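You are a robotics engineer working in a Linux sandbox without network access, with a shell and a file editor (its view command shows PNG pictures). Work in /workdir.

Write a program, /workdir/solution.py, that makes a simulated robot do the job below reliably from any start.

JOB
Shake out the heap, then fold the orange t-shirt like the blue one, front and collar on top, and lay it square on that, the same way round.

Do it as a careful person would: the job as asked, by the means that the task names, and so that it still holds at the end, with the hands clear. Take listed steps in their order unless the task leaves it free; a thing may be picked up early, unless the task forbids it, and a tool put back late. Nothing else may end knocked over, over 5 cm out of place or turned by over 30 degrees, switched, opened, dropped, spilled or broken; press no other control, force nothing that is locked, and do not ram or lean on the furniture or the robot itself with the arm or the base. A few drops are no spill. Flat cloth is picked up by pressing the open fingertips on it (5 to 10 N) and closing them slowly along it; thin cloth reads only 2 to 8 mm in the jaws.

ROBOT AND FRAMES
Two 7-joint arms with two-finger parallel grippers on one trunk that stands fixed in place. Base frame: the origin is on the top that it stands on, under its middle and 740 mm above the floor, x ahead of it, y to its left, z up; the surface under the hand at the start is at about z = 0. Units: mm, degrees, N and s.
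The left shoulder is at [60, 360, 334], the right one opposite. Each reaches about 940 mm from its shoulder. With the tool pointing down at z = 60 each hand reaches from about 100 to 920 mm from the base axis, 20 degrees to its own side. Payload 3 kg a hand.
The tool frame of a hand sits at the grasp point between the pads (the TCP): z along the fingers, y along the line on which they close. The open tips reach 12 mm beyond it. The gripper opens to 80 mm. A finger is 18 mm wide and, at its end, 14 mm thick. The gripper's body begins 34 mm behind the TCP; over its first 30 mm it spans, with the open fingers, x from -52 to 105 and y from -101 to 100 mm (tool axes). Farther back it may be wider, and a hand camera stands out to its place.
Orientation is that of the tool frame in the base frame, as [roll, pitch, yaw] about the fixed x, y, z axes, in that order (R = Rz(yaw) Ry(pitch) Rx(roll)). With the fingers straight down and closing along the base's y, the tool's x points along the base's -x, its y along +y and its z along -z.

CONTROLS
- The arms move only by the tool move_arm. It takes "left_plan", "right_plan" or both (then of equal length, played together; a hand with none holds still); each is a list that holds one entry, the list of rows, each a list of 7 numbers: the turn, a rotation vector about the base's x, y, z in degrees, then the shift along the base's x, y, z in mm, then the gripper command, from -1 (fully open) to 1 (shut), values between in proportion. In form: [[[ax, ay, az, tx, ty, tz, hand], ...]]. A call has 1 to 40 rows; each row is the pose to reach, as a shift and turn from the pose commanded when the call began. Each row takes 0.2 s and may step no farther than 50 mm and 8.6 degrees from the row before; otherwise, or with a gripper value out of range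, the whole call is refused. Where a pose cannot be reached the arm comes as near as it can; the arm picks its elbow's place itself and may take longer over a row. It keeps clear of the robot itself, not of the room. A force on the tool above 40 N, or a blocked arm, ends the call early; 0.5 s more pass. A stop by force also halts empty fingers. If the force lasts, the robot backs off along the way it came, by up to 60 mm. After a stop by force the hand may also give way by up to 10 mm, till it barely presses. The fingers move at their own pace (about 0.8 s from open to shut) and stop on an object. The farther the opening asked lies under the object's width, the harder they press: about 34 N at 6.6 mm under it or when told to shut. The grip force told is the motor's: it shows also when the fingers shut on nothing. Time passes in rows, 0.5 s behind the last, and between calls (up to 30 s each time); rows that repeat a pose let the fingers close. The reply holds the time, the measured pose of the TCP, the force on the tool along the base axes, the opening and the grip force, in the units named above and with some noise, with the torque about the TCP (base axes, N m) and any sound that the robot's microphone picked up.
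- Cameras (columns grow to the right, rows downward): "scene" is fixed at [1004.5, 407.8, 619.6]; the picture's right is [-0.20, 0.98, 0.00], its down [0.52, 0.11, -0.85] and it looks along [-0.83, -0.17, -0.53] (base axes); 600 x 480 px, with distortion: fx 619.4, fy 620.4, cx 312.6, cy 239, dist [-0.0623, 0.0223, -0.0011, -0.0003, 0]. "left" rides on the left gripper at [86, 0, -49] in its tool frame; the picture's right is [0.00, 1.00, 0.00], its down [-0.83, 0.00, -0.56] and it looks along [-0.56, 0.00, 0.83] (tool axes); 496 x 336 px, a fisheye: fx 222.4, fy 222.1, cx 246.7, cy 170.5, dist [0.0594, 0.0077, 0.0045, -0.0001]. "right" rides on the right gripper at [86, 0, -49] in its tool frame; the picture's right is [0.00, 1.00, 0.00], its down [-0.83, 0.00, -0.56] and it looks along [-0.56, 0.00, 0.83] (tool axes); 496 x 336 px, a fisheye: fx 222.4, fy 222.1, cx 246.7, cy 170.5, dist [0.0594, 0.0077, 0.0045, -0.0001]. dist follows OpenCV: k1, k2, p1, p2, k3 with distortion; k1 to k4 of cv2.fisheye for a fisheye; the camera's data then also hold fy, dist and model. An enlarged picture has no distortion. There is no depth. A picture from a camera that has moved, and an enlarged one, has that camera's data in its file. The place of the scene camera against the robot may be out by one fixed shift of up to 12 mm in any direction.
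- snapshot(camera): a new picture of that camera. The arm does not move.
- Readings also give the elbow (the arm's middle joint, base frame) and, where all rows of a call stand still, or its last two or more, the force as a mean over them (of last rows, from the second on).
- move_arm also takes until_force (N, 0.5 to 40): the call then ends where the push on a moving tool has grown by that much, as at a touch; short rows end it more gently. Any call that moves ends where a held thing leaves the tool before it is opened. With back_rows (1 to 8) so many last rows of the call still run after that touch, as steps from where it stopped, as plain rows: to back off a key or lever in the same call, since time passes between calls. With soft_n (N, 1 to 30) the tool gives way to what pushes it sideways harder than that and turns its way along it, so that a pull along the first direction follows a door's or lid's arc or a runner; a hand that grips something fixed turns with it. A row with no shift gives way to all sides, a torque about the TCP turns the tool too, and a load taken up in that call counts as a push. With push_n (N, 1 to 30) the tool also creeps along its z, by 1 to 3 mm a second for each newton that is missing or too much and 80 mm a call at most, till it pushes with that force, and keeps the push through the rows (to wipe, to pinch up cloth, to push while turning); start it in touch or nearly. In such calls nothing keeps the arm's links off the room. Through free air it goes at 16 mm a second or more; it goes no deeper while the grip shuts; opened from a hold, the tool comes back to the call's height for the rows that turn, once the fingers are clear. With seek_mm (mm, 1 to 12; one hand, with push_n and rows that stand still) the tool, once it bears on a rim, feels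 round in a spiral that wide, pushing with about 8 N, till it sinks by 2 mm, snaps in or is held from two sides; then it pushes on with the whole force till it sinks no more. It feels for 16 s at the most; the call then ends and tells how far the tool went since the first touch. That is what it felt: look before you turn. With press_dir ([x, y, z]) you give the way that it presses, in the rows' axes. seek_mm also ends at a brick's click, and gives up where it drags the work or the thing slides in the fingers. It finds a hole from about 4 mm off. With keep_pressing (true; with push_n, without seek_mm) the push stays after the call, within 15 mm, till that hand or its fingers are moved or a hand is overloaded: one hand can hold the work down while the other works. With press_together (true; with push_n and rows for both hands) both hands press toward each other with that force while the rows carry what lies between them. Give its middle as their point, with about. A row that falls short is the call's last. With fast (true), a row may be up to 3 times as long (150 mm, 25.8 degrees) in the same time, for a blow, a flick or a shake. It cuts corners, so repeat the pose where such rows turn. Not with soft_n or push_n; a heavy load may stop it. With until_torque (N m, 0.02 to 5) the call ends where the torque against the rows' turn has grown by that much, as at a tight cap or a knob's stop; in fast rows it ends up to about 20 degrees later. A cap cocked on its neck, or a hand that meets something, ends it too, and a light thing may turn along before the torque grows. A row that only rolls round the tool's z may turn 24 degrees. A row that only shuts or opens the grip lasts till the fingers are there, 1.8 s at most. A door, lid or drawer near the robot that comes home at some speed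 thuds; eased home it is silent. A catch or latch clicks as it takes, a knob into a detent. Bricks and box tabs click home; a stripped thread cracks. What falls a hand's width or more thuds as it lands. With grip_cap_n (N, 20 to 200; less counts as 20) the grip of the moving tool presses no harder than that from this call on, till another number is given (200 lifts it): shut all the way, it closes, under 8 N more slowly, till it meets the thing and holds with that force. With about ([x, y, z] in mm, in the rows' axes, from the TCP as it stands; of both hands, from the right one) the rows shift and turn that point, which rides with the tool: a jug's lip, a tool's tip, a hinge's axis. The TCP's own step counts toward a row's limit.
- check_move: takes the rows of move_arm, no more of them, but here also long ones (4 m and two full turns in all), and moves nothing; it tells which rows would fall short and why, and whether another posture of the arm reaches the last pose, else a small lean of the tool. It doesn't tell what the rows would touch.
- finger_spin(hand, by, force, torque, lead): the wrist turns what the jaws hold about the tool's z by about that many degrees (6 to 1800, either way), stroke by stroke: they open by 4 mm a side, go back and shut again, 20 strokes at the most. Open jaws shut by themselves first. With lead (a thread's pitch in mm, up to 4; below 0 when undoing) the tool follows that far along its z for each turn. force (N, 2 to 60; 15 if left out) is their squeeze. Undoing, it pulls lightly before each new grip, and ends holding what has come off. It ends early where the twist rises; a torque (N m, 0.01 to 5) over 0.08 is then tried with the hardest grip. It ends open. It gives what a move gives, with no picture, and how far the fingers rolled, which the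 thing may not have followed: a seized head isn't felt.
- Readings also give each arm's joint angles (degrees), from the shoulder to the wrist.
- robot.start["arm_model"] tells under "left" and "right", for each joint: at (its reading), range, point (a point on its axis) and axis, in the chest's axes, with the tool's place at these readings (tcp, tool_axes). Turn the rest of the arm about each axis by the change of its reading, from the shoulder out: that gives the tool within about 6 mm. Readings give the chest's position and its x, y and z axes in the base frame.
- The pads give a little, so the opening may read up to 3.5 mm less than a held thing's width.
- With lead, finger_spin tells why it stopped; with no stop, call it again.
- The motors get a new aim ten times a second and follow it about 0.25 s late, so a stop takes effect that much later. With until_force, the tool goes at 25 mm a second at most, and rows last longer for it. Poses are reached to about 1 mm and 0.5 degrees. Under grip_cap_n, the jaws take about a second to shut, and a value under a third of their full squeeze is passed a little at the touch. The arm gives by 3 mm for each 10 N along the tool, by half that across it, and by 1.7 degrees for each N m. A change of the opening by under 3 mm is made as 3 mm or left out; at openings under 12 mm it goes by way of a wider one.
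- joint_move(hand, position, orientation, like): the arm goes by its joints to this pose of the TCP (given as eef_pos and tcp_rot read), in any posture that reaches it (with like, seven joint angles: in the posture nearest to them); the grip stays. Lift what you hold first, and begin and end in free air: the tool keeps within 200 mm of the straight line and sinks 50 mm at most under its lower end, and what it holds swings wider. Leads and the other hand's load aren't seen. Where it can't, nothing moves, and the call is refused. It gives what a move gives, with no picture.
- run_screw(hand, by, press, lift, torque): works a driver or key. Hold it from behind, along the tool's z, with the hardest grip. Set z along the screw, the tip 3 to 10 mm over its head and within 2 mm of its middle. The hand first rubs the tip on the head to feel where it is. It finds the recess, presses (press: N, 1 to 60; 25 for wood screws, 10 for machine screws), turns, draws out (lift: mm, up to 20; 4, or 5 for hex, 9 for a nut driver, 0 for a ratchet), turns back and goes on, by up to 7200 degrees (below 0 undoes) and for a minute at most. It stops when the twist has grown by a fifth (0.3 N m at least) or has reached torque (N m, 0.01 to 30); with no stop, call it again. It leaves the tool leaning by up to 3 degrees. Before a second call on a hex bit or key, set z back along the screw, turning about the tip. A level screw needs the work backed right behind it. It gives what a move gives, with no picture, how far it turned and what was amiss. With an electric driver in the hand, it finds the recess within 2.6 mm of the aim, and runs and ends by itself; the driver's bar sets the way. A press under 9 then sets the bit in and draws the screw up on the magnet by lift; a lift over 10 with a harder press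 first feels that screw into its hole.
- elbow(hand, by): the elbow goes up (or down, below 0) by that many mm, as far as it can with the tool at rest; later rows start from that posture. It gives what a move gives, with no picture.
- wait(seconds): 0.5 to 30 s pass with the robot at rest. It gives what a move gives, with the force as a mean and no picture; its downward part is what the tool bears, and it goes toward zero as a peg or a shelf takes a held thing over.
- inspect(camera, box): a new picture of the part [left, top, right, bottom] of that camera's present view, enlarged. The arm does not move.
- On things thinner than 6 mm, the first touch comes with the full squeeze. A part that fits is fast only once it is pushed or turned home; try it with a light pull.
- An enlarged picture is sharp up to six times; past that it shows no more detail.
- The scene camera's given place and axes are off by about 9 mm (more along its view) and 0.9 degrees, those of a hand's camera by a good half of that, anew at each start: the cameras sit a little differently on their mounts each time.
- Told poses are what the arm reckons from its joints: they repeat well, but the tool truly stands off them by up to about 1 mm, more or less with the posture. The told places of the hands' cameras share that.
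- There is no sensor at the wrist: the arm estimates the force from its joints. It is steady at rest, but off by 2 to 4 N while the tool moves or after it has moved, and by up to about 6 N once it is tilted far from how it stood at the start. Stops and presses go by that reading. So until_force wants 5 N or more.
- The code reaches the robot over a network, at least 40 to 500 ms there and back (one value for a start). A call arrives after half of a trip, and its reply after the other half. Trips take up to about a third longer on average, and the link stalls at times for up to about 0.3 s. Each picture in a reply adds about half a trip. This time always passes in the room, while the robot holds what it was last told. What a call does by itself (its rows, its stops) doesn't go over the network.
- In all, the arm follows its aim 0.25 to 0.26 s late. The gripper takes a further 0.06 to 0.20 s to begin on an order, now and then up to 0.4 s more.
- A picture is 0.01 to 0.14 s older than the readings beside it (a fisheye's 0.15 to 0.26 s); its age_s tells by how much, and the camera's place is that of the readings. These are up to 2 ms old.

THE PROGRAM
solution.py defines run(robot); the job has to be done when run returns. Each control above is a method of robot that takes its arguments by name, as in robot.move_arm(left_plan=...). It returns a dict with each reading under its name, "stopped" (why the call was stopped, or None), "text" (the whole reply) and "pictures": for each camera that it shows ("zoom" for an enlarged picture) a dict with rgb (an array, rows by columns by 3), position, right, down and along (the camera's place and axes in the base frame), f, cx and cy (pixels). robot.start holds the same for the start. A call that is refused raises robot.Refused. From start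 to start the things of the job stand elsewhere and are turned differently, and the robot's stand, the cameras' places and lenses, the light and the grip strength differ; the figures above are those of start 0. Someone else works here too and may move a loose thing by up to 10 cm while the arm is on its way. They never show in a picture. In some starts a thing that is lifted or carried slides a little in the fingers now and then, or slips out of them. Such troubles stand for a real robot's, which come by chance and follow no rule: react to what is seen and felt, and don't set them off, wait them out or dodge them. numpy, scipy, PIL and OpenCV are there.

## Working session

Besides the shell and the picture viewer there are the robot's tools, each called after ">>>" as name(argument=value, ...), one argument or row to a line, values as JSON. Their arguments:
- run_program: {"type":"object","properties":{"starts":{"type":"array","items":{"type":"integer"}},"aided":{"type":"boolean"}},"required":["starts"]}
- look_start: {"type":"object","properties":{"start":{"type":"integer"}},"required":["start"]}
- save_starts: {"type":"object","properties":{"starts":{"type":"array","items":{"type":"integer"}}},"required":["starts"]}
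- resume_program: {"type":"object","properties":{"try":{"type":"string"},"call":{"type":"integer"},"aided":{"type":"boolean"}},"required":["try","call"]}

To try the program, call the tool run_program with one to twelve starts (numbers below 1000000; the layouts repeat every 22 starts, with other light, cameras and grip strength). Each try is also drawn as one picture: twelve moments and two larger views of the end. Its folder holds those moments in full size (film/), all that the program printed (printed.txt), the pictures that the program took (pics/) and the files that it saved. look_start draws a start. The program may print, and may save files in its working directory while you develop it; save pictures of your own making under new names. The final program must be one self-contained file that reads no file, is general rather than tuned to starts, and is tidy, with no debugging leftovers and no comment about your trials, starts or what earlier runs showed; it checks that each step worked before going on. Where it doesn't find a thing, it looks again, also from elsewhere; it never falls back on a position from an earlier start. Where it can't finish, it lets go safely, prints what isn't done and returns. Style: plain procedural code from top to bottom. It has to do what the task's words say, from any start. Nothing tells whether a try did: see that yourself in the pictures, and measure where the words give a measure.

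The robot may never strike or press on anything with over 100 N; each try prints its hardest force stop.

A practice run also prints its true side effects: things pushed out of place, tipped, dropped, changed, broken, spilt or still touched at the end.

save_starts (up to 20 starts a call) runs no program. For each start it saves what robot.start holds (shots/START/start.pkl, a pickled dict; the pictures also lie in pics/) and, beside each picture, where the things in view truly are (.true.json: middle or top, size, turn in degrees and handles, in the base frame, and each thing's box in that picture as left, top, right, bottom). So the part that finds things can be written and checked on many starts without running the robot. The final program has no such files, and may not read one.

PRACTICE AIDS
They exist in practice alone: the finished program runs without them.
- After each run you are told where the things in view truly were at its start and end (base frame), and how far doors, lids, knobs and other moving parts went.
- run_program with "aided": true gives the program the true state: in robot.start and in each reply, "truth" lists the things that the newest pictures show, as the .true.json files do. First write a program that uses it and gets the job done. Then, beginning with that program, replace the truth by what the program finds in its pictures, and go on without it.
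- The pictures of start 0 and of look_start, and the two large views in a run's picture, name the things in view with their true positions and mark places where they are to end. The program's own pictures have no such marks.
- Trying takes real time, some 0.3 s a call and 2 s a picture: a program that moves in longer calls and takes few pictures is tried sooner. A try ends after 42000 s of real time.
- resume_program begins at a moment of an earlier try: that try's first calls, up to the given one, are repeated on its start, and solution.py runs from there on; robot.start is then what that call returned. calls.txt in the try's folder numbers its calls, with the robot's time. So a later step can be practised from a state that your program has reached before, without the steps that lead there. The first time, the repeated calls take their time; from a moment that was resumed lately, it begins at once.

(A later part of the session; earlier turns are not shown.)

```bash
cd /workdir && sed -n 1,420p dev/core.py
```

```text
"""Shakes out the orange t-shirt, folds it like the blue one and lays it square on that.

The shirt is shaken and passed from tip to tip till it hangs by its sleeves, and is then laid face down by its hem.
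Its sides are folded across the back and its hem up to the collar. Both hands take it by that fold and lay it on the
pile, front and collar on top. A pile that is in the way, or out of one hand's reach, is slid aside for the work and
back afterwards. Every step is chosen from a new picture; a shirt that does not lie neatly is shaken out again.

Places on the table are complex numbers, x + iy in mm. A frame is a pair (origin, direction).
A pose of a hand is [x, y, z, yaw, lean x, lean y, opening]: at yaw 0 the fingers close along y with
the camera on the robot's side, and the wrist leans by so many degrees toward x and y.
"""
import itertools

import cv2
import numpy as np
from scipy.optimize import least_squares
from scipy.spatial import ConvexHull
from scipy.spatial.transform import Rotation

HANDS = ("left", "right")
OTHER = {"left": "right", "right": "left"}
SIDE = {"left": 1, "right": -1}
SHOULDER = {"left": 60 + 360j, "right": 60 - 360j}
SHOULDER_Z, UPPER_ARM, FOREARM = 334, 327, 393
CAMERA = np.array([86.0, 0, -49])
PARK = {h: np.array([460, 570 * SIDE[h], 340, -50 * SIDE[h], 0, 0, 80.0]) for h in HANDS}
# Balls (x, y, z, radius) that enclose a hand, in its tool frame, and the trunk, in the base frame.
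HAND_BALLS = np.array([[0, y, -68, 36] for y in (-70, -35, 0, 35, 70)]
                      + [[0, 0, z, r] for z, r in ((-120, 50), (-165, 52), (-207, 58), (-245, 52))]
                      + [[86, 0, -52, 27], [0, 30, -15, 20], [0, -30, -15, 20]], float)
TRUNK_BALLS = np.array([[0, 0, z, 55 if z < 160 else 25] for z in range(30, 800, 55)], float)
# The lowest points of a shut hand, and the way in which they move as it opens.
UNDERSIDE = np.array([[0, -14, 12], [0, 14, 12], [100, 0, -34]] + [[x, y, -36] for x in (-25, 25) for y in (-90, -45, 45, 90)])
JAWS = np.sign(UNDERSIDE) * [0, 1, 0] * (UNDERSIDE[:, 2:] > 0)
# At this height of the tool its fingertips press on thin cloth but just miss the bare table.
PINCH_Z = 13.4

# Half outlines: the real part runs toward the collar, the imaginary part to the side.
TOP = [-13, -1 + 46j, -27 + 100j, -42 + 140j, -58 + 170j]
HEM = [0, 143j, -70 + 143j]
FOLDED = [87, 94 + 43j, 64 + 84j, -84 + 77j, -95]
COLLAR = np.array([70 - 50j, 55 - 39j, 44 - 25j, 38, 44 + 25j, 55 + 39j, 70 + 50j])
# The folded shirt's box, from its middle toward the collar, the left, the fold and the right.
FOLDED_BOX = np.array([100, 90, 100, 90])
# How far from the shirt's middle line its chest and its hem are folded and its last fold is held.
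FOLD_LINE, HEM_LINE, GRIP_ASIDE = 85, 81, 69
# How far below the shirt's top its last fold, its print and its chest lie.
HALF, PRINT = 187, 137
CHEST = np.arange(-50, -151, -10)
# How far the shirt hangs down from one tip, from two tips and from its hem.
TIP_DROP, TIPS_DROP, HEM_DROP = 420, 305, 362
# How far apart the hands hold two tips at most and the hem, and how far they like to draw back with the hem.
TIPS_SPAN, HEM_SPAN, HEM_ROOM = 355, 256, 400
# What it costs, in mm of that way, to lay the neck on the pile and to move the pile.
PILE_COST, SLIDE_COST = 50, 50
# At what height the pile is first looked for, and how near to its place, in mm and degrees, is near enough.
PILE_GUESS, PILE_SLACK, PILE_SKEW = 30, 22, 16
# The directions that are tried for a grip, and the outward rolls that are tried for two hands close together.
GRIP_ANGLES = 90 + np.arange(-120, 121, 15)
ROLLS = np.array(list(itertools.product((2, 6, 10, 13, 16), repeat=2))).T
# After how many seconds a folded shirt is no longer shaken out again, shaking is given up, and all work is.
LAST_START, LAST_SHAKE, TIME_LIMIT = 1400, 1800, 2100

CELL = 2.5
GRID = np.arange(-100, 950, CELL)[:, None] + 1j * np.arange(-850, 850, CELL)

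now = {}
scene = {}


# ---------------------------------------------------------------- plane geometry

def unit(v):
    return v / (np.abs(v) + 1e-9)


def heading(degrees):
    return np.exp(1j * np.radians(degrees))


def pair_angle(v):
    """Direction of v in degrees, counted so that 90 (from the right hand to the left) is the middle."""
    return (np.angle(v, deg=True) + 90) % 360 - 90


def over(x):
    return np.maximum(x, 0)


def place(frame, local):
    return frame[0] + frame[1] * local


def local(frame, p):
    return (p - frame[0]) / frame[1]


def in_space(p, z):
    return np.stack(np.broadcast_arrays(np.real(p), np.imag(p), z), -1)


def flat(xy):
    return xy[..., 0] + 1j * xy[..., 1]


def length(v):
    return np.linalg.norm(v, axis=-1, keepdims=True) + 1e-9


def mirrored(half):
    """The whole outline, from the end of one half round to the end of the other."""
    half = np.array(half, complex)
    return np.r_[half[half.imag > 0][::-1].conj(), half]


def convex_sides(corners):
    sides = ConvexHull(np.c_[corners.real, corners.imag]).equations
    return flat(sides), -sides[:, 2]


def outside(sides, p):
    """How far p lies outside a convex shape (below 0: inside)."""
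    return ((np.asarray(p)[..., None] * sides[0].conj()).real - sides[1]).max(-1)


def off_pile(p):
    return outside(convex_sides(place(scene["pile"], mirrored(FOLDED))), p)


def height(p, slope=45):
    """Height of what cloth at p lies on; beside the pile it slopes down to the table."""
    return scene["pile_top"] * np.clip(1 - off_pile(p) / slope, 0, 1)


# ---------------------------------------------------------------- the arms

def pose(p, z, yaw, lean=0, opening=0):
    return np.stack(np.broadcast_arrays(np.real(p), np.imag(p), z, yaw, np.real(lean), np.imag(lean), opening), -1) * 1.0


def lean_of(poses):
    return flat(poses[..., 4:])


def leaning(lean):
    return Rotation.from_rotvec(in_space(1j * lean, 0).reshape(-1, 3), degrees=True)


def tool_axes(poses):
    """The tool's x, y and z as rows."""
    yaw = heading(poses[..., 3])
    upright = np.stack([in_space(-yaw, 0), in_space(1j * yaw, 0), in_space(0 * yaw, -1)], -2)
    return upright @ leaning(lean_of(poses)).inv().as_matrix().reshape(upright.shape)


def turn_of(poses):
    return Rotation.from_matrix(tool_axes(poses).swapaxes(-1, -2))


def across(v, axis):
    v = v - (v * axis).sum(-1, keepdims=True) * axis
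    return v / length(v)


def wrist(h, poses):
    """The wrist's middle and the flange, as seen from the shoulder."""
    slant = heading(abs(lean_of(poses)))
    up = in_space(unit(lean_of(poses)) * slant.imag, slant.real)
    flange = poses[..., :3] + 210 * up - in_space(SHOULDER[h], SHOULDER_Z)
    return flange - 88 * across(flange, up), flange


def elbow(middle):
    """Where the elbow stands over an arm whose wrist has this middle."""
    reach = length(middle)
    along = (UPPER_ARM**2 + reach**2 - FOREARM**2) / (2 * reach)
    return middle / reach * along + across(np.eye(3)[2], middle / reach) * np.sqrt(over(UPPER_ARM**2 - along**2))


def leaned(h, poses):
    """The poses, leaning just enough to keep the wrist in easy reach and off the trunk, and the elbow off a wall behind.

    Near the table the jaws are not tilted any farther.
    """
    tried = np.repeat(poses[..., None, :], 28, -2)
    radial, yaw, free = flat(tried) - SHOULDER[h], heading(tried[..., 3]), 1.5 * over(tried[..., 2] - 20)
    near = np.hypot(abs(radial), tried[..., 2] + 210 - SHOULDER_Z) < 620
    lean = lean_of(tried) + np.arange(0, 56, 2) * np.where(near, unit(unit(radial) + 2), -unit(radial))
    asked, lean = lean_of(tried) / yaw, lean / yaw
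    roll = np.clip(lean.real, np.minimum(asked.real, -12 - free), np.maximum(asked.real, 24 + free))
    lean = roll + 1j * np.clip(lean.imag, np.minimum(asked.imag, -free), np.maximum(asked.imag, free))
    tried[..., 4], tried[..., 5] = (lean * yaw).real, (lean * yaw).imag
    middle, flange = wrist(h, tried)
    strain = over(228 - length(middle)[..., 0]) + over(length(middle)[..., 0] - 690) + over(265 - abs(flat(flange)))
    strain += over(-(flat(elbow(middle)) / unit(flat(middle))).real - 68) + over(190 - abs(flat(middle) + SHOULDER[h]))
    return np.take_along_axis(tried, strain.round().argmin(-1)[..., None, None], -2)[..., 0, :]


def arm_balls(h, poses):
    w = wrist(h, poses)[0]
    bend = elbow(w)
    links = [bend + (w - bend) * k for k in np.linspace(0, 1, 6)] + [bend * k for k in (0, 0.35, 0.7)]
    links += [0 * w - [0, 0, down] for down in (90, 180, 270)] + [w + in_space(-60j * SIDE[h] * unit(flat(w)), 0)]
    centres = np.concatenate([poses[..., None, :3] + HAND_BALLS[:, :3] @ tool_axes(poses),
                              np.stack(links, -2) + in_space(SHOULDER[h], SHOULDER_Z)], -2)
    return centres, np.r_[HAND_BALLS[:, 3], 84, 84, 80, 76, 70, 66, [70] * 3, 80, 80, 90, 78]


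def clearance(a, b):
    apart = np.linalg.norm(a[0][..., :, None, :] - b[0][..., None, :, :], axis=-1)
    return (apart - a[1][:, None] - b[1]).min((-1, -2))


def shut_hands():
    return [h for h in HANDS if now[h][6] == 0]


def room(poses, others=None, mind_pile=True):
    """The least margin, in mm, of these poses to the arms' limits, the trunk, the pile and each other.

    Unless others tells where it is, a hand without poses is taken to hold still if shut, else to park.
    """
    others = others or {**PARK, **{h: now[h] for h in shut_hands()}}
    poses = {h: leaned(h, p) for h, p in poses.items()}
    balls = {h: arm_balls(h, poses.get(h, others[h])) for h in HANDS}
    margins = [clearance(balls["left"], balls["right"])]
    for h, p in poses.items():
        middle, flange = wrist(h, p)
        reach = length(middle)[..., 0]
        twist = SIDE[h] * (np.angle(flat(flange), deg=True) - p[..., 3]) - 45
        margins += [2 * (reach - 214), 2 * (706 - reach), 3 * (155 - abs(twist)), abs(flat(middle) + SHOULDER[h]) - 170,
                    abs(flat(flange) + SHOULDER[h] - SHOULDER[OTHER[h]]) - 195,
                    clearance((balls[h][0], np.minimum(balls[h][1], 62)), (TRUNK_BALLS[:, :3], TRUNK_BALLS[:, 3])) - 8]
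        if mind_pile and "pile" in scene:
            low = p[..., None, :3] + (UNDERSIDE + JAWS * p[..., None, 6:] / 2) @ tool_axes(p)
            margins.append(8 * (low[..., 2] - height(flat(low), 18) + 2).min(-1))
    return np.min(np.broadcast_arrays(*margins), 0)


def yaw_for(h, p, direction):
    """The yaw of this direction, counted from the middle of what the hand can turn to at p."""
    middle = np.angle(p - SHOULDER[h], deg=True) - 45 * SIDE[h]
    return middle + np.angle(direction / heading(middle), deg=True)


def take_bearings(hands):
    """Takes the measured poses as those from which the next rows are counted."""
    for h in hands:
        side, _, fingers = Rotation.from_euler("xyz", now["reply"][h + "_tcp_rot"], degrees=True).as_matrix().T
        lean = -unit(flat(fingers)) * np.degrees(np.arctan2(abs(flat(fingers)), -fingers[2]))
        yaw = yaw_for(h, flat(now["reply"][h + "_eef_pos"] - 210 * fingers), -flat(leaning(-lean).apply(side)[0]))
        opening = min(now["reply"][h + "_opening"], 80)
        now[h] = np.r_[now["reply"][h + "_eef_pos"], yaw, lean.real, lean.imag, opening * (opening > 20)]


def rows_through(ways, speed):
    """Rows from the present poses through the waypoints, in steps of at most speed mm."""
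    stops = {h: np.vstack([now[h], leaned(h, np.array(way, ndmin=2))]) for h, way in ways.items()}
    legs = np.array([np.diff(s, axis=0) for s in stops.values()])
    need = np.maximum(length(legs[..., :3]) / speed, length(legs[..., 3:6]) / (speed / 6))
    counts = np.ceil(need.max(0)[:, 0]).astype(int)
    rows = {}
    for h, s in stops.items():
        rows[h] = np.vstack([np.linspace(a, b, n + 1)[1:] for a, b, n in zip(s, s[1:], counts)])
        rows[h][:, 6] = np.repeat(s[1:, 6], counts)
    return rows


def go(ways, speed=45, may_stop=False, anyway=False, **options):
    """Moves the hands through their waypoints; raises RuntimeError where that does not come off."""
    rows = rows_through(rows_through(ways, speed), speed * 1.08)
    if not anyway and room(rows, now).min() < min(-8, room({h: now[h] for h in rows}, now) - 2):
        raise RuntimeError("no room for the move")
    for first in range(0, len(next(iter(rows.values()))), 40):
        plans = {}
        for h in rows:
            part = rows[h][first:first + 40]
            turns = (turn_of(part) * turn_of(now[h]).inv()).as_rotvec(degrees=True)
            plans[h + "_plan"] = [np.c_[turns, part[:, :3] - now[h][:3], 1 - part[:, 6] / 40].tolist()]
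        now["reply"] = reply = now["robot"].move_arm(**plans, **options, fast=speed > 45)
        now.update({h: rows[h][:first + 40][-1] for h in rows})
        if reply["stopped"] or any(length(now[h][:3] - reply[h + "_eef_pos"]) > 12 for h in rows):
            take_bearings(rows)
            if not may_stop:
                raise RuntimeError(reply["stopped"] or "a hand fell short")


def arc(h, start, goal):
    """Waypoints that lead round the arm's own shoulder, well above the table."""
    way = np.linspace(start, goal, 4 + int(length((goal - start)[:4])[0] / 60))
    ends = flat(way[[0, -1]]) - SHOULDER[h]
    p = SHOULDER[h] + np.linspace(*abs(ends), len(way)) * np.exp(1j * np.linspace(*np.angle(ends), len(way)))
    return np.vstack([pose(p, np.maximum(way[:, 2], 150), way[:, 3], lean_of(way), goal[6])[1:-1], goal])


def swing(h, goal):
    """Takes an empty hand to this pose by its joints, with the elbow straight above the arm."""
    w, flange = wrist(h, goal)
    reach, bearing = length(w)[0], np.angle(flat(flange), deg=True)
    raised = np.degrees(np.arcsin(w[2] / reach) + np.arccos((UPPER_ARM**2 + reach**2 - FOREARM**2) / (2 * UPPER_ARM * reach)))
    bend = 206.7 - np.degrees(np.arccos((UPPER_ARM**2 + FOREARM**2 - reach**2) / (2 * UPPER_ARM * FOREARM)))
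    joints = np.array([-SIDE[h] * bearing, 75.4 - raised, 0, bend, 0, 104.6 + raised - bend, SIDE[h] * (goal[3] - bearing)])
    try:
        now["reply"] = now["robot"].joint_move(hand=h, position=goal[:3].tolist(), like=joints.tolist(),
                                               orientation=turn_of(goal).as_euler("xyz", degrees=True).tolist())
    except now["robot"].Refused:
        return go({h: arc(h, now[h], goal)}, 100)
    take_bearings([h])
    if length(now[h][:3] - goal[:3]) > 12:
        raise RuntimeError(now["reply"]["stopped"] or "a hand fell short")


def travel(goals):
    """Takes the empty hands to these poses, in an order that keeps them apart. An empty hand with none parks."""
    def merit(order):
        places, least = dict(now), 25
        for h, goal in order:
            least = min(least, room({h: arc(h, places[h], goal)}, places).min())
            places[h] = goal
        return least - 3 * len(order)

    moves = [(h, leaned(h, goals.get(h, PARK[h]))) for h in HANDS if h not in shut_hands()]
    moves = sorted(((h, goal) for h, goal in moves if length((goal - now[h])[:6]) > 8), key=lambda m: m[0] in goals)
    orders = [moves, moves[::-1]]
    orders += [[(h, PARK[h]) for h, _ in order[-count:]] + order for order in orders for count in (1, 2)]
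    for h, goal in max(orders, key=merit):
        swing(h, goal)

# ---------------------------------------------------------------- seeing

def camera_axes(picture):
    return np.array([picture["right"], picture["down"], picture["along"]], float).T


def corrected(picture):
    """The picture with its camera's place and axes put right."""
    error, axes = scene["camera_error"][HANDS.index(picture["hand"])], camera_axes(picture)
    right, down, along = (axes @ Rotation.from_rotvec(error[3:], degrees=True).as_matrix()).T
    return {**picture, "position": picture["position"] + axes @ error[:3], "right": right, "down": down, "along": along}


def from_above(picture, z, grid=GRID):
    """The logarithm of a hand camera's colours at the grid's places; nan where it does not see them."""
    x, y, depth = np.moveaxis((in_space(grid, z) - picture["position"]) @ camera_axes(picture), -1, 0)
    angle = np.arctan2(np.hypot(x, y), depth)
    spread = angle * np.polyval([*picture["dist"][3::-1], 1], angle**2) / (np.hypot(x, y) + 1e-9)
    u, v = picture["cx"] + picture["f"] * x * spread, picture["cy"] + picture["fy"] * y * spread
    rgb = cv2.GaussianBlur(picture["rgb"].astype("f4"), (0, 0), 0.6)
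    colours = np.log(cv2.remap(rgb, u.astype("f4"), v.astype("f4"), cv2.INTER_LINEAR) + 4)
    clear_of_fingers = v < picture["cy"] + 58 + picture["shut"] * np.clip(1.3 * (abs(u - picture["cx"]) - 45), 0, 55)
    colours[~(clear_of_fingers & (v > 1) & (u > 1) & (u < rgb.shape[1] - 2) & (angle < 1.02))] = np.nan
    return colours


def warmth(colours):
    return colours[..., 0] - colours[..., 2]


def redness(colours):
    return colours[..., 0] - 1.5 * colours[..., 1] + 0.5 * colours[..., 2]


def pale(colours):
    warm = cv2.GaussianBlur(warmth(colours), (0, 0), 0.7)
    return cleaned((warm < 0.55) & (warm > -0.05) & ~grown(warm < -0.2, 8), 4)


def disc(mm):
    return cv2.getStructuringElement(cv2.MORPH_ELLIPSE, (2 * round(mm / CELL) + 1,) * 2)


def grown(mask, mm):
    return cv2.dilate(mask.astype("u1"), disc(mm)) > 0


def cleaned(mask, mm):
    return cv2.morphologyEx(mask.astype("u1"), cv2.MORPH_OPEN, disc(mm)) > 0


def value_at(image, p):
    cell = (np.asarray(p) - GRID[0, 0]) / CELL
    return image[np.clip(np.rint(cell.real).astype(int), 0, GRID.shape[0] - 1),
                 np.clip(np.rint(cell.imag).astype(int), 0, GRID.shape[1] - 1)]


def area(mask):
    return mask.sum() * CELL**2


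def blobs(mask):
    """The mask's separate parts with their holes filled, the largest first."""
    contours = cv2.findContours(mask.astype("u1"), cv2.RETR_EXTERNAL, cv2.CHAIN_APPROX_NONE)[0]
    return [cv2.drawContours(np.zeros(mask.shape, "u1"), [c], 0, 1, -1) > 0
            for c in sorted(contours, key=cv2.contourArea, reverse=True)[:4]]


def even_outline(corners, smooth=1):
    """Points about 6 mm apart along a closed polygon, with their outward normals."""
    corners = np.r_[corners, corners[0]]
    way = np.r_[0, np.cumsum(abs(np.diff(corners)))]
    points = np.interp(np.linspace(0, way[-1], max(int(way[-1] / 6), 8), endpoint=False), way, corners)
    normals = unit(np.roll(points, -smooth) - np.roll(points, smooth)) / 1j
    return points, normals * np.sign((points.conj() * normals).real.sum())


def outline(mask):
    contour = max(cv2.findContours(mask.astype("u1"), cv2.RETR_EXTERNAL, cv2.CHAIN_APPROX_NONE)[0], key=len)
    points, normals = even_outline(GRID[contour[:, 0, 1], contour[:, 0, 0]], 2)
    return points + normals * CELL / 2, normals


def pattern(half):
    """The points and normals of a symmetric piece of outline that is open at its near end."""
    corners = mirrored(half)
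    points, normals = even_outline(corners)
    return part_of((points, normals), (abs(points.real - corners[-1].real) > 1) | (abs(points.imag) > corners[-1].imag))


def part_of(edge, chosen):
    return edge[0][chosen], edge[1][chosen]
```

```bash
cd /workdir && sed -n 420,800p dev/core.py
```

```text
    return edge[0][chosen], edge[1][chosen]


def misfit(edge, model, frame):
    """Distances between seen points (rows) and model points (columns); large where they face apart."""
    facing = (edge[1][:, None] / (model[1] * frame[1])).real
    return abs(edge[0][:, None] - place(frame, model[0])) + 100 * over(0.85 - facing)


def refine(edge, model, frame):
    """Slides and turns the frame till the model lies on the nearest parts of the seen edge."""
    origin, direction = frame
    for reach in (16, 12, 9, 7, 5, 5):
        distances = misfit(edge, model, (origin, direction))
        nearest, weight = distances.argmin(1), np.exp(-(distances.min(1) / reach) ** 2 / 4)
        points, normals = place((origin, direction), model[0][nearest]), model[1][nearest] * direction
        pivot = np.average(points, weights=weight + 1e-9)
        slopes = np.c_[normals.real, normals.imag, (1j * (points - pivot) / normals).real / 100] * weight[:, None]
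        gaps = ((edge[0] - points) / normals).real * weight
        x, y, turn = np.linalg.solve(slopes.T @ slopes + 0.3 * np.eye(3), slopes.T @ gaps)
        origin = pivot + x + 1j * y + (origin - pivot) * np.exp(1j * turn / 100)
        direction = direction * np.exp(1j * turn / 100)
    return origin, direction


def fits(edge, model, directions, count):
    """Frames in which the model lies on much of the seen edge, found by voting."""
    found, middle = [], edge[0].mean()
    for direction in directions:
        i, j = np.nonzero((edge[1][:, None] / (model[1] * direction)).real > 0.96)
        cells = (edge[0][i] - model[0][j] * direction - middle) / 6 + 100 + 100j
        votes = np.histogram2d(cells.real, cells.imag, 200, [[0, 200]] * 2)[0]
        votes = cv2.GaussianBlur(votes, (0, 0), 1)
        x, y = np.unravel_index(votes.argmax(), votes.shape)
        found.append((votes.max(), middle + 6 * (x - 99.5 + 1j * (y - 99.5)), direction))
    peaks = []
    for _, origin, direction in sorted(found, key=lambda f: -f[0]):
        if all(abs(origin - o) + 200 * abs(direction - d) > 60 for o, d in peaks):
            peaks.append((origin, direction))
    return [refine(edge, model, frame) for frame in peaks[:count]]


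def matched(edge, model, frame, tolerance=8):
    """For each model point, how well (0 to 1) the seen edge runs through it."""
    return np.exp(-(over(misfit(edge, model, frame).min(0) - 3) / tolerance) ** 2)


def grain_matches(pictures):
    """Pairs of rays (two picture numbers, two directions in their cameras) that meet the same wood grain."""
    grains = []
    for picture in pictures:
        colours = from_above(picture, 0)
        wood = (warmth(colours) > 0.35) & (redness(colours) < 0.27)
        grey = np.nan_to_num(colours.mean(-1), nan=4)
        grain = cv2.GaussianBlur(grey, (0, 0), 0.5) - cv2.GaussianBlur(grey, (0, 0), 4)
        grain /= np.sqrt(cv2.GaussianBlur(grain**2, (0, 0), 8) + 1e-4)
        wood &= (abs(GRID.real - 380) < 430) & (abs(GRID.imag) < 680)
        grains.append((np.clip(128 + 45 * grain, 0, 255).astype("u1"), ~grown(~wood, 28)))
    pairs = []
    for i, j in zip(*np.triu_indices(len(pictures), 1)):
        both = (grains[i][1] & grains[j][1]).astype("u1")
        spots = cv2.goodFeaturesToTrack(grains[i][0], 150, 0.01, 12, mask=both, blockSize=15)
        for u, v in [] if spots is None else spots[:, 0].astype(int):
            window, patch = grains[j][0][v - 21:v + 22, u - 21:u + 22], grains[i][0][v - 13:v + 14, u - 13:u + 14]
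            score = cv2.matchTemplate(window, patch, cv2.TM_CCOEFF_NORMED)
            a, b = np.unravel_index(score.argmax(), score.shape)
            if score[a, b] < 0.55 or min(a, b) < 1 or max(a, b) > 15:
                continue
            peak = score[a - 1:a + 2, b - 1:b + 2]
            da, db = np.gradient(peak)
            mixed = (da[1, 2] - da[1, 0]) / 2
            bend = [[np.diff(peak[:, 1], 2)[0], mixed], [mixed, np.diff(peak[1], 2)[0]]]
            if np.linalg.eigvalsh(bend).max() < -0.015:
                shift = CELL * flat([a - 8, b - 8] - np.linalg.solve(bend, [da[1, 1], db[1, 1]]))
                rays = [(in_space(p, 0) - pictures[k]["position"]) @ camera_axes(pictures[k])
                        for k, p in ((i, GRID[v, u]), (j, GRID[v, u] + shift))]
                pairs.append([i, j, *rays[0], *rays[1]])
    return np.array(pairs).reshape(-1, 8)


def calibrate(pictures):
    """Finds how the hand cameras sit on their mounts, so that all pictures agree on the table's grain."""
    def disagreement(error, pairs, scale):
        scene["camera_error"] = error.reshape(2, 6)
        views = [corrected(p) for p in pictures]
        places, axes = np.array([v["position"] for v in views]), np.array([camera_axes(v) for v in views])
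        hits = []
        for k, ray in ((pairs[:, 0].astype(int), pairs[:, 2:5]), (pairs[:, 1].astype(int), pairs[:, 5:])):
            ray = np.einsum("nij,nj->ni", axes[k], ray)
            hits.append(places[k, :2] - ray[:, :2] * places[k, 2:] / ray[:, 2:])
        return np.r_[(hits[0] - hits[1]).ravel() / scale, error / np.tile([4, 4, 6, 0.5, 0.5, 0.5], 2)]

    scene["camera_error"] = np.zeros((2, 6))
    for scale in (3, 1):
        pairs = grain_matches([corrected(p) for p in pictures])
        best = least_squares(disagreement, scene["camera_error"].ravel(), loss="cauchy", args=(pairs, scale))
        scene["camera_error"] = best.x.reshape(2, 6)


def median_seen(views):
    """The median over the views that see a place; 0 where none does."""
    views = np.sort(views, 0)
    count = np.isfinite(views).sum(0, keepdims=True)
    middle = [np.take_along_axis(views, k, 0)[0] for k in (over(count - 1) // 2, count // 2)]
    return np.nan_to_num(np.mean(middle, 0))


def blue_patch(pictures):
    """The blue patch whose outline is most like a folded shirt's, or None."""
    model, best = even_outline(mirrored(FOLDED)), (0.6, None)
    for blob in blobs(cleaned(median_seen([warmth(from_above(p, PILE_GUESS)) for p in pictures]) < -0.1, 10)):
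        edge = outline(blob)
        for frame in fits(edge, model, heading(np.arange(0, 360, 5)), 1):
            best = max(best, (matched(edge, model, frame).mean(), blob), key=lambda b: b[0])
    return best[1]


def find_pile(pictures, patch):
    """Finds the blue shirt at this patch: its height from the pictures' parallax and its collar from outline and seam."""
    model, near = even_outline(mirrored(FOLDED)), grown(patch, 25)
    views = [from_above(p, PILE_GUESS) for p in pictures]
    whole = [k for k, v in enumerate(views) if np.isfinite(v[near]).all()
             and 0.85 < area(near & (warmth(v) < -0.1)) / area(patch) < 1.2]
    if not whole:
        return False
    slopes, places = [[0, 0, 0.05]], [0.05 * PILE_GUESS]
    for k in whole:
        middle, eye = GRID[near & (warmth(views[k]) < -0.1)].mean(), np.array(pictures[k]["position"])
        lean = (flat(eye) - middle) / (eye[2] - PILE_GUESS)
        slopes += [[1, 0, -lean.real], [0, 1, -lean.imag]]
        places += [(middle - lean * PILE_GUESS).real, (middle - lean * PILE_GUESS).imag]
    x, y, z = np.linalg.lstsq(slopes, places, rcond=None)[0]
    scene["pile_top"] = z + 13
    colours = median_seen([from_above(pictures[k], z + 8) for k in whole])
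    edge = outline(blobs(cleaned(near & (warmth(colours) < -0.1), 10))[0])
    grey = cv2.GaussianBlur(colours.mean(-1), (0, 0), 1)

    def likeness(frame):
        seam = value_at(grey, place(frame, COLLAR - 14)) - value_at(grey, place(frame, COLLAR))
        return matched(edge, model, frame, 4).mean() + 3 * np.median(seam)

    first = fits(edge, model, heading(np.arange(0, 360, 5)), 1)[0]
    scene["pile"] = max((refine(edge, model, (x + 1j * y, first[1] * 1j**k)) for k in range(4)), key=likeness)
    return True


def find_table(pictures):
    """Finds the table's four edges. One that does not show clearly is put just beyond what stands on it."""
    slopes = []
    for colours in (from_above(p, 0) for p in pictures):
        tints = cv2.GaussianBlur(np.dstack([warmth(colours), 2 * redness(colours), colours.mean(-1) / 2]), (0, 0), 1.3)
        slopes.append(np.gradient(tints, CELL, axis=(0, 1)))
    slope = flat(np.moveaxis(median_seen(slopes), 0, -1))
    strength = length(abs(slope))[..., 0]
    steep = strength > 0.002
    weight = np.minimum(strength[steep] / 0.006, 1) * CELL**2 / 12
    slope, points = slope[steep] / strength[steep][:, None], GRID[steep]
    standing = np.r_[list(SHOULDER.values()), place(scene["pile"], mirrored(FOLDED))]

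    def edge_toward(normal):
        nearest = (standing / normal).real.max()
        beyond = (points / normal).real - nearest
        square_on = ((slope / normal).real ** 2).sum(1) ** 2
        lengths = np.bincount((beyond[beyond > 0] / 4).astype(int), (weight * square_on)[beyond > 0], 400)
        lengths = np.convolve(lengths, np.ones(3), "same") - np.convolve(lengths, np.ones(21) / 7, "same")
        return lengths.max(), nearest + (4 * lengths.argmax() + 2 if lengths.max() > 280 else 45)

    def sides(angle):
        return np.array([edge_toward(heading(angle) * 1j**k) for k in range(4)])

    angle = max(np.arange(0, 90, 1.5), key=lambda a: sides(a)[:, 0].sum())
    angle = max(angle + np.arange(-1, 1.1, 0.5), key=lambda a: sides(a)[:, 0].sum())
    scene["table"] = heading(angle) * 1j ** np.arange(4), sides(angle)[:, 1]


def follow_pile(pictures):
    """Keeps the pile's place up to date from as much of its edge as shows."""
    points, normals = [], []
    for picture in pictures:
        colours = from_above(picture, scene["pile_top"] - 5)
        blue = cleaned((warmth(colours) < -0.1) & (abs(GRID - scene["pile"][0]) < 260), 5)
        blue &= outside(scene["table"], GRID) < 20
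        for blob in blobs(blue):
            p, n = outline(blob)
            beside = value_at(colours, p + 9 * n)
            free = (redness(beside) < scene["wood"] + 0.1) & (warmth(beside) > 0.5) & (area(blob) > 1500)
            points, normals = np.r_[points, p[free]], np.r_[normals, n[free]]
    if len(points) > 40:
        edge, model = (points, normals), even_outline(mirrored(FOLDED))
        frames = fits(edge, model, scene["pile"][1] * heading(np.arange(-40, 41, 5)), 1)
        frames.append(refine(edge, model, scene["pile"]))
        shares = [matched(edge, model, frame, 4).mean() for frame in frames]
        if max(shares) > 0.45:
            scene["pile"] = frames[int(shares[1] > shares[0] - 0.1)]


def find_shirt(colours):
    """What a view from above shows of the orange shirt, or None. Where the floor may show, only a clear orange counts."""
    beyond = outside(scene["table"], GRID)
    on_table = ((beyond < -3) | (off_pile(GRID) < 45)) & (abs(GRID) > 70)
    for h in HANDS:
        on_table &= abs(GRID - SHOULDER[h]) > 105
    red, warm = (cv2.GaussianBlur(tint(colours), (0, 0), 0.7) for tint in (redness, warmth))
    wood = on_table & (warm > 0.5) & (red < 0.27)
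    if area(wood) < 5000:
        return None
    scene["wood"] = np.median(red[wood])
    clear = (red > scene["wood"] + 0.16) & (warm > np.median(warm[wood]) + 0.05)
    orange = cleaned(on_table & (red > scene["wood"] + 0.125) & (warm > red + 0.33) & (clear | (beyond < -25)), 2.5)
    parts = blobs(orange)
    if not parts or area(parts[0]) < 4000:
        return None
    near = grown(parts[0], 40)
    daisy = pale(colours) & near & (outside(convex_sides(GRID[orange & near]), GRID) < 0)
    mask = blobs(orange | grown(daisy, 4))[0]
    return {"mask": mask, "edge": outline(mask), "print": GRID[daisy & mask], "middle": GRID[mask].mean(),
            "colours": colours, "whole": np.isfinite(red[grown(mask, 10)]).all(),
            "blue beside": area(on_table & near & (warm < -0.1) & (off_pile(GRID) < 10) & ~grown(mask, 26))}


def eye(p, z, yaw, tilt=22):
    """The pose that puts a hand's camera at this place, looking nearly straight down."""
    poses = pose(p, z, yaw, tilt * heading(yaw), 80)
    poses[..., :3] -= CAMERA @ tool_axes(poses)
    return poses


def snap(hands):
    now["reply"] = now["robot"].wait(seconds=0.5)
    return [{**now["robot"].snapshot(camera=h)["pictures"][h], "hand": h, "shut": h in shut_hands()} for h in hands]


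def survey(turn=0):
    """Looks over the whole table from six places, and down on the pile; gives the middle of the orange shirt, or None."""
    pictures = []
    for p, z, yaw, tilt in ((400 + 200j, 620, 0, 22), (430 + 400j, 500, -80, 22), (520 + 230j, 520, -165, 30)):
        travel({h: eye(p.real + 1j * SIDE[h] * (p.imag + 2 * turn), z, SIDE[h] * (yaw + turn), tilt) for h in HANDS})
        pictures += snap(HANDS)
    calibrate(pictures)
    pictures = [corrected(p) for p in pictures]
    patch = blue_patch(pictures)
    if patch is None or not find_pile(pictures + [view_of(GRID[patch].mean())], patch):
        return None
    find_table(pictures)
    shirt = find_shirt(median_seen([from_above(p, 4) for p in pictures]))
    return shirt and shirt["middle"]


def view_of(p, z=520):
    """Looks down on p with an empty hand; gives its picture."""
    choices = []
    for h in HANDS:
        if h not in shut_hands():
            poses = eye(p, z, -90 * SIDE[h] + np.arange(-120, 121, 15))
            effort = abs(poses[:, 3] - now[h][3]) + abs(p - SHOULDER[h]) - 30 * np.minimum(room({h: poses}), 25)
            effort += 40 * abs(lean_of(leaned(h, poses)) - lean_of(poses))
            choices.append((effort.min(), h, poses[effort.argmin()]))
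    _, h, goal = min(choices, key=lambda c: c[0])
    travel({h: goal})
    return corrected(snap([h])[0])


def glance(p, z=520):
    """What a look down on p shows of the shirt, or None."""
    picture = view_of(p, z)
    follow_pile([picture])
    shirt = find_shirt(from_above(picture, height(p) + 18 if scene["lay"][0] == "folded" else height(GRID) + 4))
    if shirt:
        scene["shirt"] = shirt["middle"]
    return shirt


def look():
    """Looks at the shirt where it is thought to lie, and again till all of it is in view."""
    for z in (540, 580, 620):
        shirt = glance(scene["shirt"], z)
        if shirt and shirt["whole"]:
            break
    return shirt


# ---------------------------------------------------------------- handling cloth

def holding(hands, middle, z, angle, span=0, rolls=None):
    """Poses of shut hands that stand span apart along angle, with their cameras outward.

    The wrists roll apart by rolls; without them, those of hands that are close together do as far as they easily can.
    """
    poses = {}
    for k, h in enumerate(hands):
        outward = SIDE[h] * heading(angle)
        p = middle + outward * span / 2
        roll = (len(hands) == 2) * (np.asarray(span) < 200) * np.clip((abs(p - SHOULDER[h]) + z - 390) / 8, 0, 10)
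        lean = outward * (roll if rolls is None else rolls[k])
        poses[h] = pose(p, np.maximum(z, height(p, 5) + 22), angle - 90 - 90 * SIDE[h], lean)
    return poses


def descent(h, grip, opening, inward, levels):
    """Poses so far above a pinch, with the jaws so far open and the finger on the inward side over the grip."""
    grip, inward, opening = grip[..., None, :], np.asarray(inward)[..., None], np.atleast_1d(opening)
    p = flat(grip) - inward * opening / 2
    lean = lean_of(leaned(h, pose(p[..., :1], PINCH_Z, grip[..., 3], lean_of(grip))))
    slant = lean / heading(grip[..., 3])
    z = PINCH_Z + 0.13 * abs(slant.real) + np.radians(abs(slant.imag)) * (opening / 2 + 14)
    return pose(p, z + scene["pile_top"] * (off_pile(p[..., :1]) < -5) + levels, grip[..., 3], lean, opening)


def pinch_room(grips, opening, inward=0):
    return room({h: descent(h, grip, opening, inward, [135, 60, 0]) for h, grip in grips.items()}).min(-1)


def holds(h, least=0.7):
    return h in shut_hands() and least < now["reply"][h + "_opening"]


def check_hold(hands, least=0.7):
    for h in hands:
        if not holds(h, least):
            raise RuntimeError(f"the {h} hand holds no cloth")


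def pinch(grips, opening, inward=0, least=1.9, force=12):
    """Presses the open fingertips on the cloth and shuts them slowly; the one on the inward side stands still.

    Jaws that close to under least mm try again a little deeper and farther in.
    """
    above = {h: descent(h, grip, opening, inward, [135, 42]) for h, grip in grips.items()}
    middle = np.mean([flat(p) for p in [*grips.values(), *(now[h] for h in shut_hands())]])
    aside = {h: unit(flat(grip) - middle) * over(150 - abs(flat(grip) - middle)) for h, grip in grips.items()}
    if pinch_room(grips, opening, inward) < -8:
        raise RuntimeError("no room for the pinch")
    travel({h: way[0] + pose(aside[h], 0, 0) for h, way in above.items()})
    go(above)
    gaps = np.r_[np.linspace(opening, 12, 5), 0, 0]
    for h, grip in grips.items():
        on_pile = above[h][1, 2] > 80
        levels, deeper = [25, 20, 15, 10, 6, 4, 2] + [0, -2, -4] * int(on_pile), 0
        for enough in (least, 0.9 * least, 0.78 * least):
            way = descent(h, grip, opening, inward, levels)
            go({h: way}, may_stop=True, anyway=True, until_force=9 if on_pile else force)
            level = levels[-1] - 2 + over(now["reply"][h + "_eef_pos"][2] - way[-1, 2] - 0.2) - deeper
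            go({h: descent(h, grip, gaps, inward, level + (gaps == 0))}, may_stop=True, anyway=True)
            if holds(h, enough) or level > 16:
                break
            deeper += -1 if now["reply"]["stopped"] else 0.6
            go({h: pose(flat(now[h]), now[h][2] + np.array([4, 4, 4]), grip[3], lean_of(now[h]), opening)}, anyway=True)
            grip = grip + pose(5 * inward * (off_pile(flat(grip)) > 25), 0, 0)
        check_hold([h], 0.78 * least)


def let_go(hands, toward, opening, stroke=0, climb=0):
    """Opens with one finger standing still, strokes the cloth's edge flat and rises."""
    shifts = toward * (opening * np.array([0.25] + [0.5] * 6) + stroke * np.array([0, 0, 0, 0.5, 1, 1, 1]))
    rises = np.array([0, 0, 0, climb / 2, climb, 50, 110])
    gaps = opening * np.array([0.5] + [1] * 6)
    keep = [0, 1, 2, 3, 4, 5, 6] if stroke > 20 else [0, 1, 2, 4, 5, 6] if stroke else [0, 1, 2, 5, 6]
    go({h: pose(flat(now[h]) + shifts, now[h][2] + rises, now[h][3], lean_of(now[h]), gaps)[keep] for h in hands}, anyway=True)


def rise(h):
    """Lifts an open hand off the cloth, away from the other hand and the trunk."""
    aside = np.r_[0, 70 * heading(np.arange(0, 360, 45))]
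    ways = pose(flat(now[h]) + np.outer(aside, [0, 1]), now[h][2] + np.array([45, 120]), now[h][3], lean_of(now[h]), 34)
    go({h: ways[np.argmax(np.minimum(room({h: ways[:, 1]}, now), 70) - abs(aside) / 10)]}, 70, anyway=True)


def set_down(hands):
    """Lowers what these hands hold, opens them and lifts them clear."""
    ways = {}
    for h in hands:
        low = min(now[h][2], height(flat(now[h])) + 45)
        lean = unit(lean_of(now[h])) * min(abs(lean_of(now[h])), 12) * (abs(flat(now["left"] - now["right"])) < 200)
        ways[h] = pose(flat(now[h]), low, now[h][3], lean, np.array([0, 34, 34, 34]))
    if ways:
        if room(rows_through(ways, 45), now).min() < 0:
            travel({})
        go(ways, anyway=True)
    for h in ways:
        rise(h)
```

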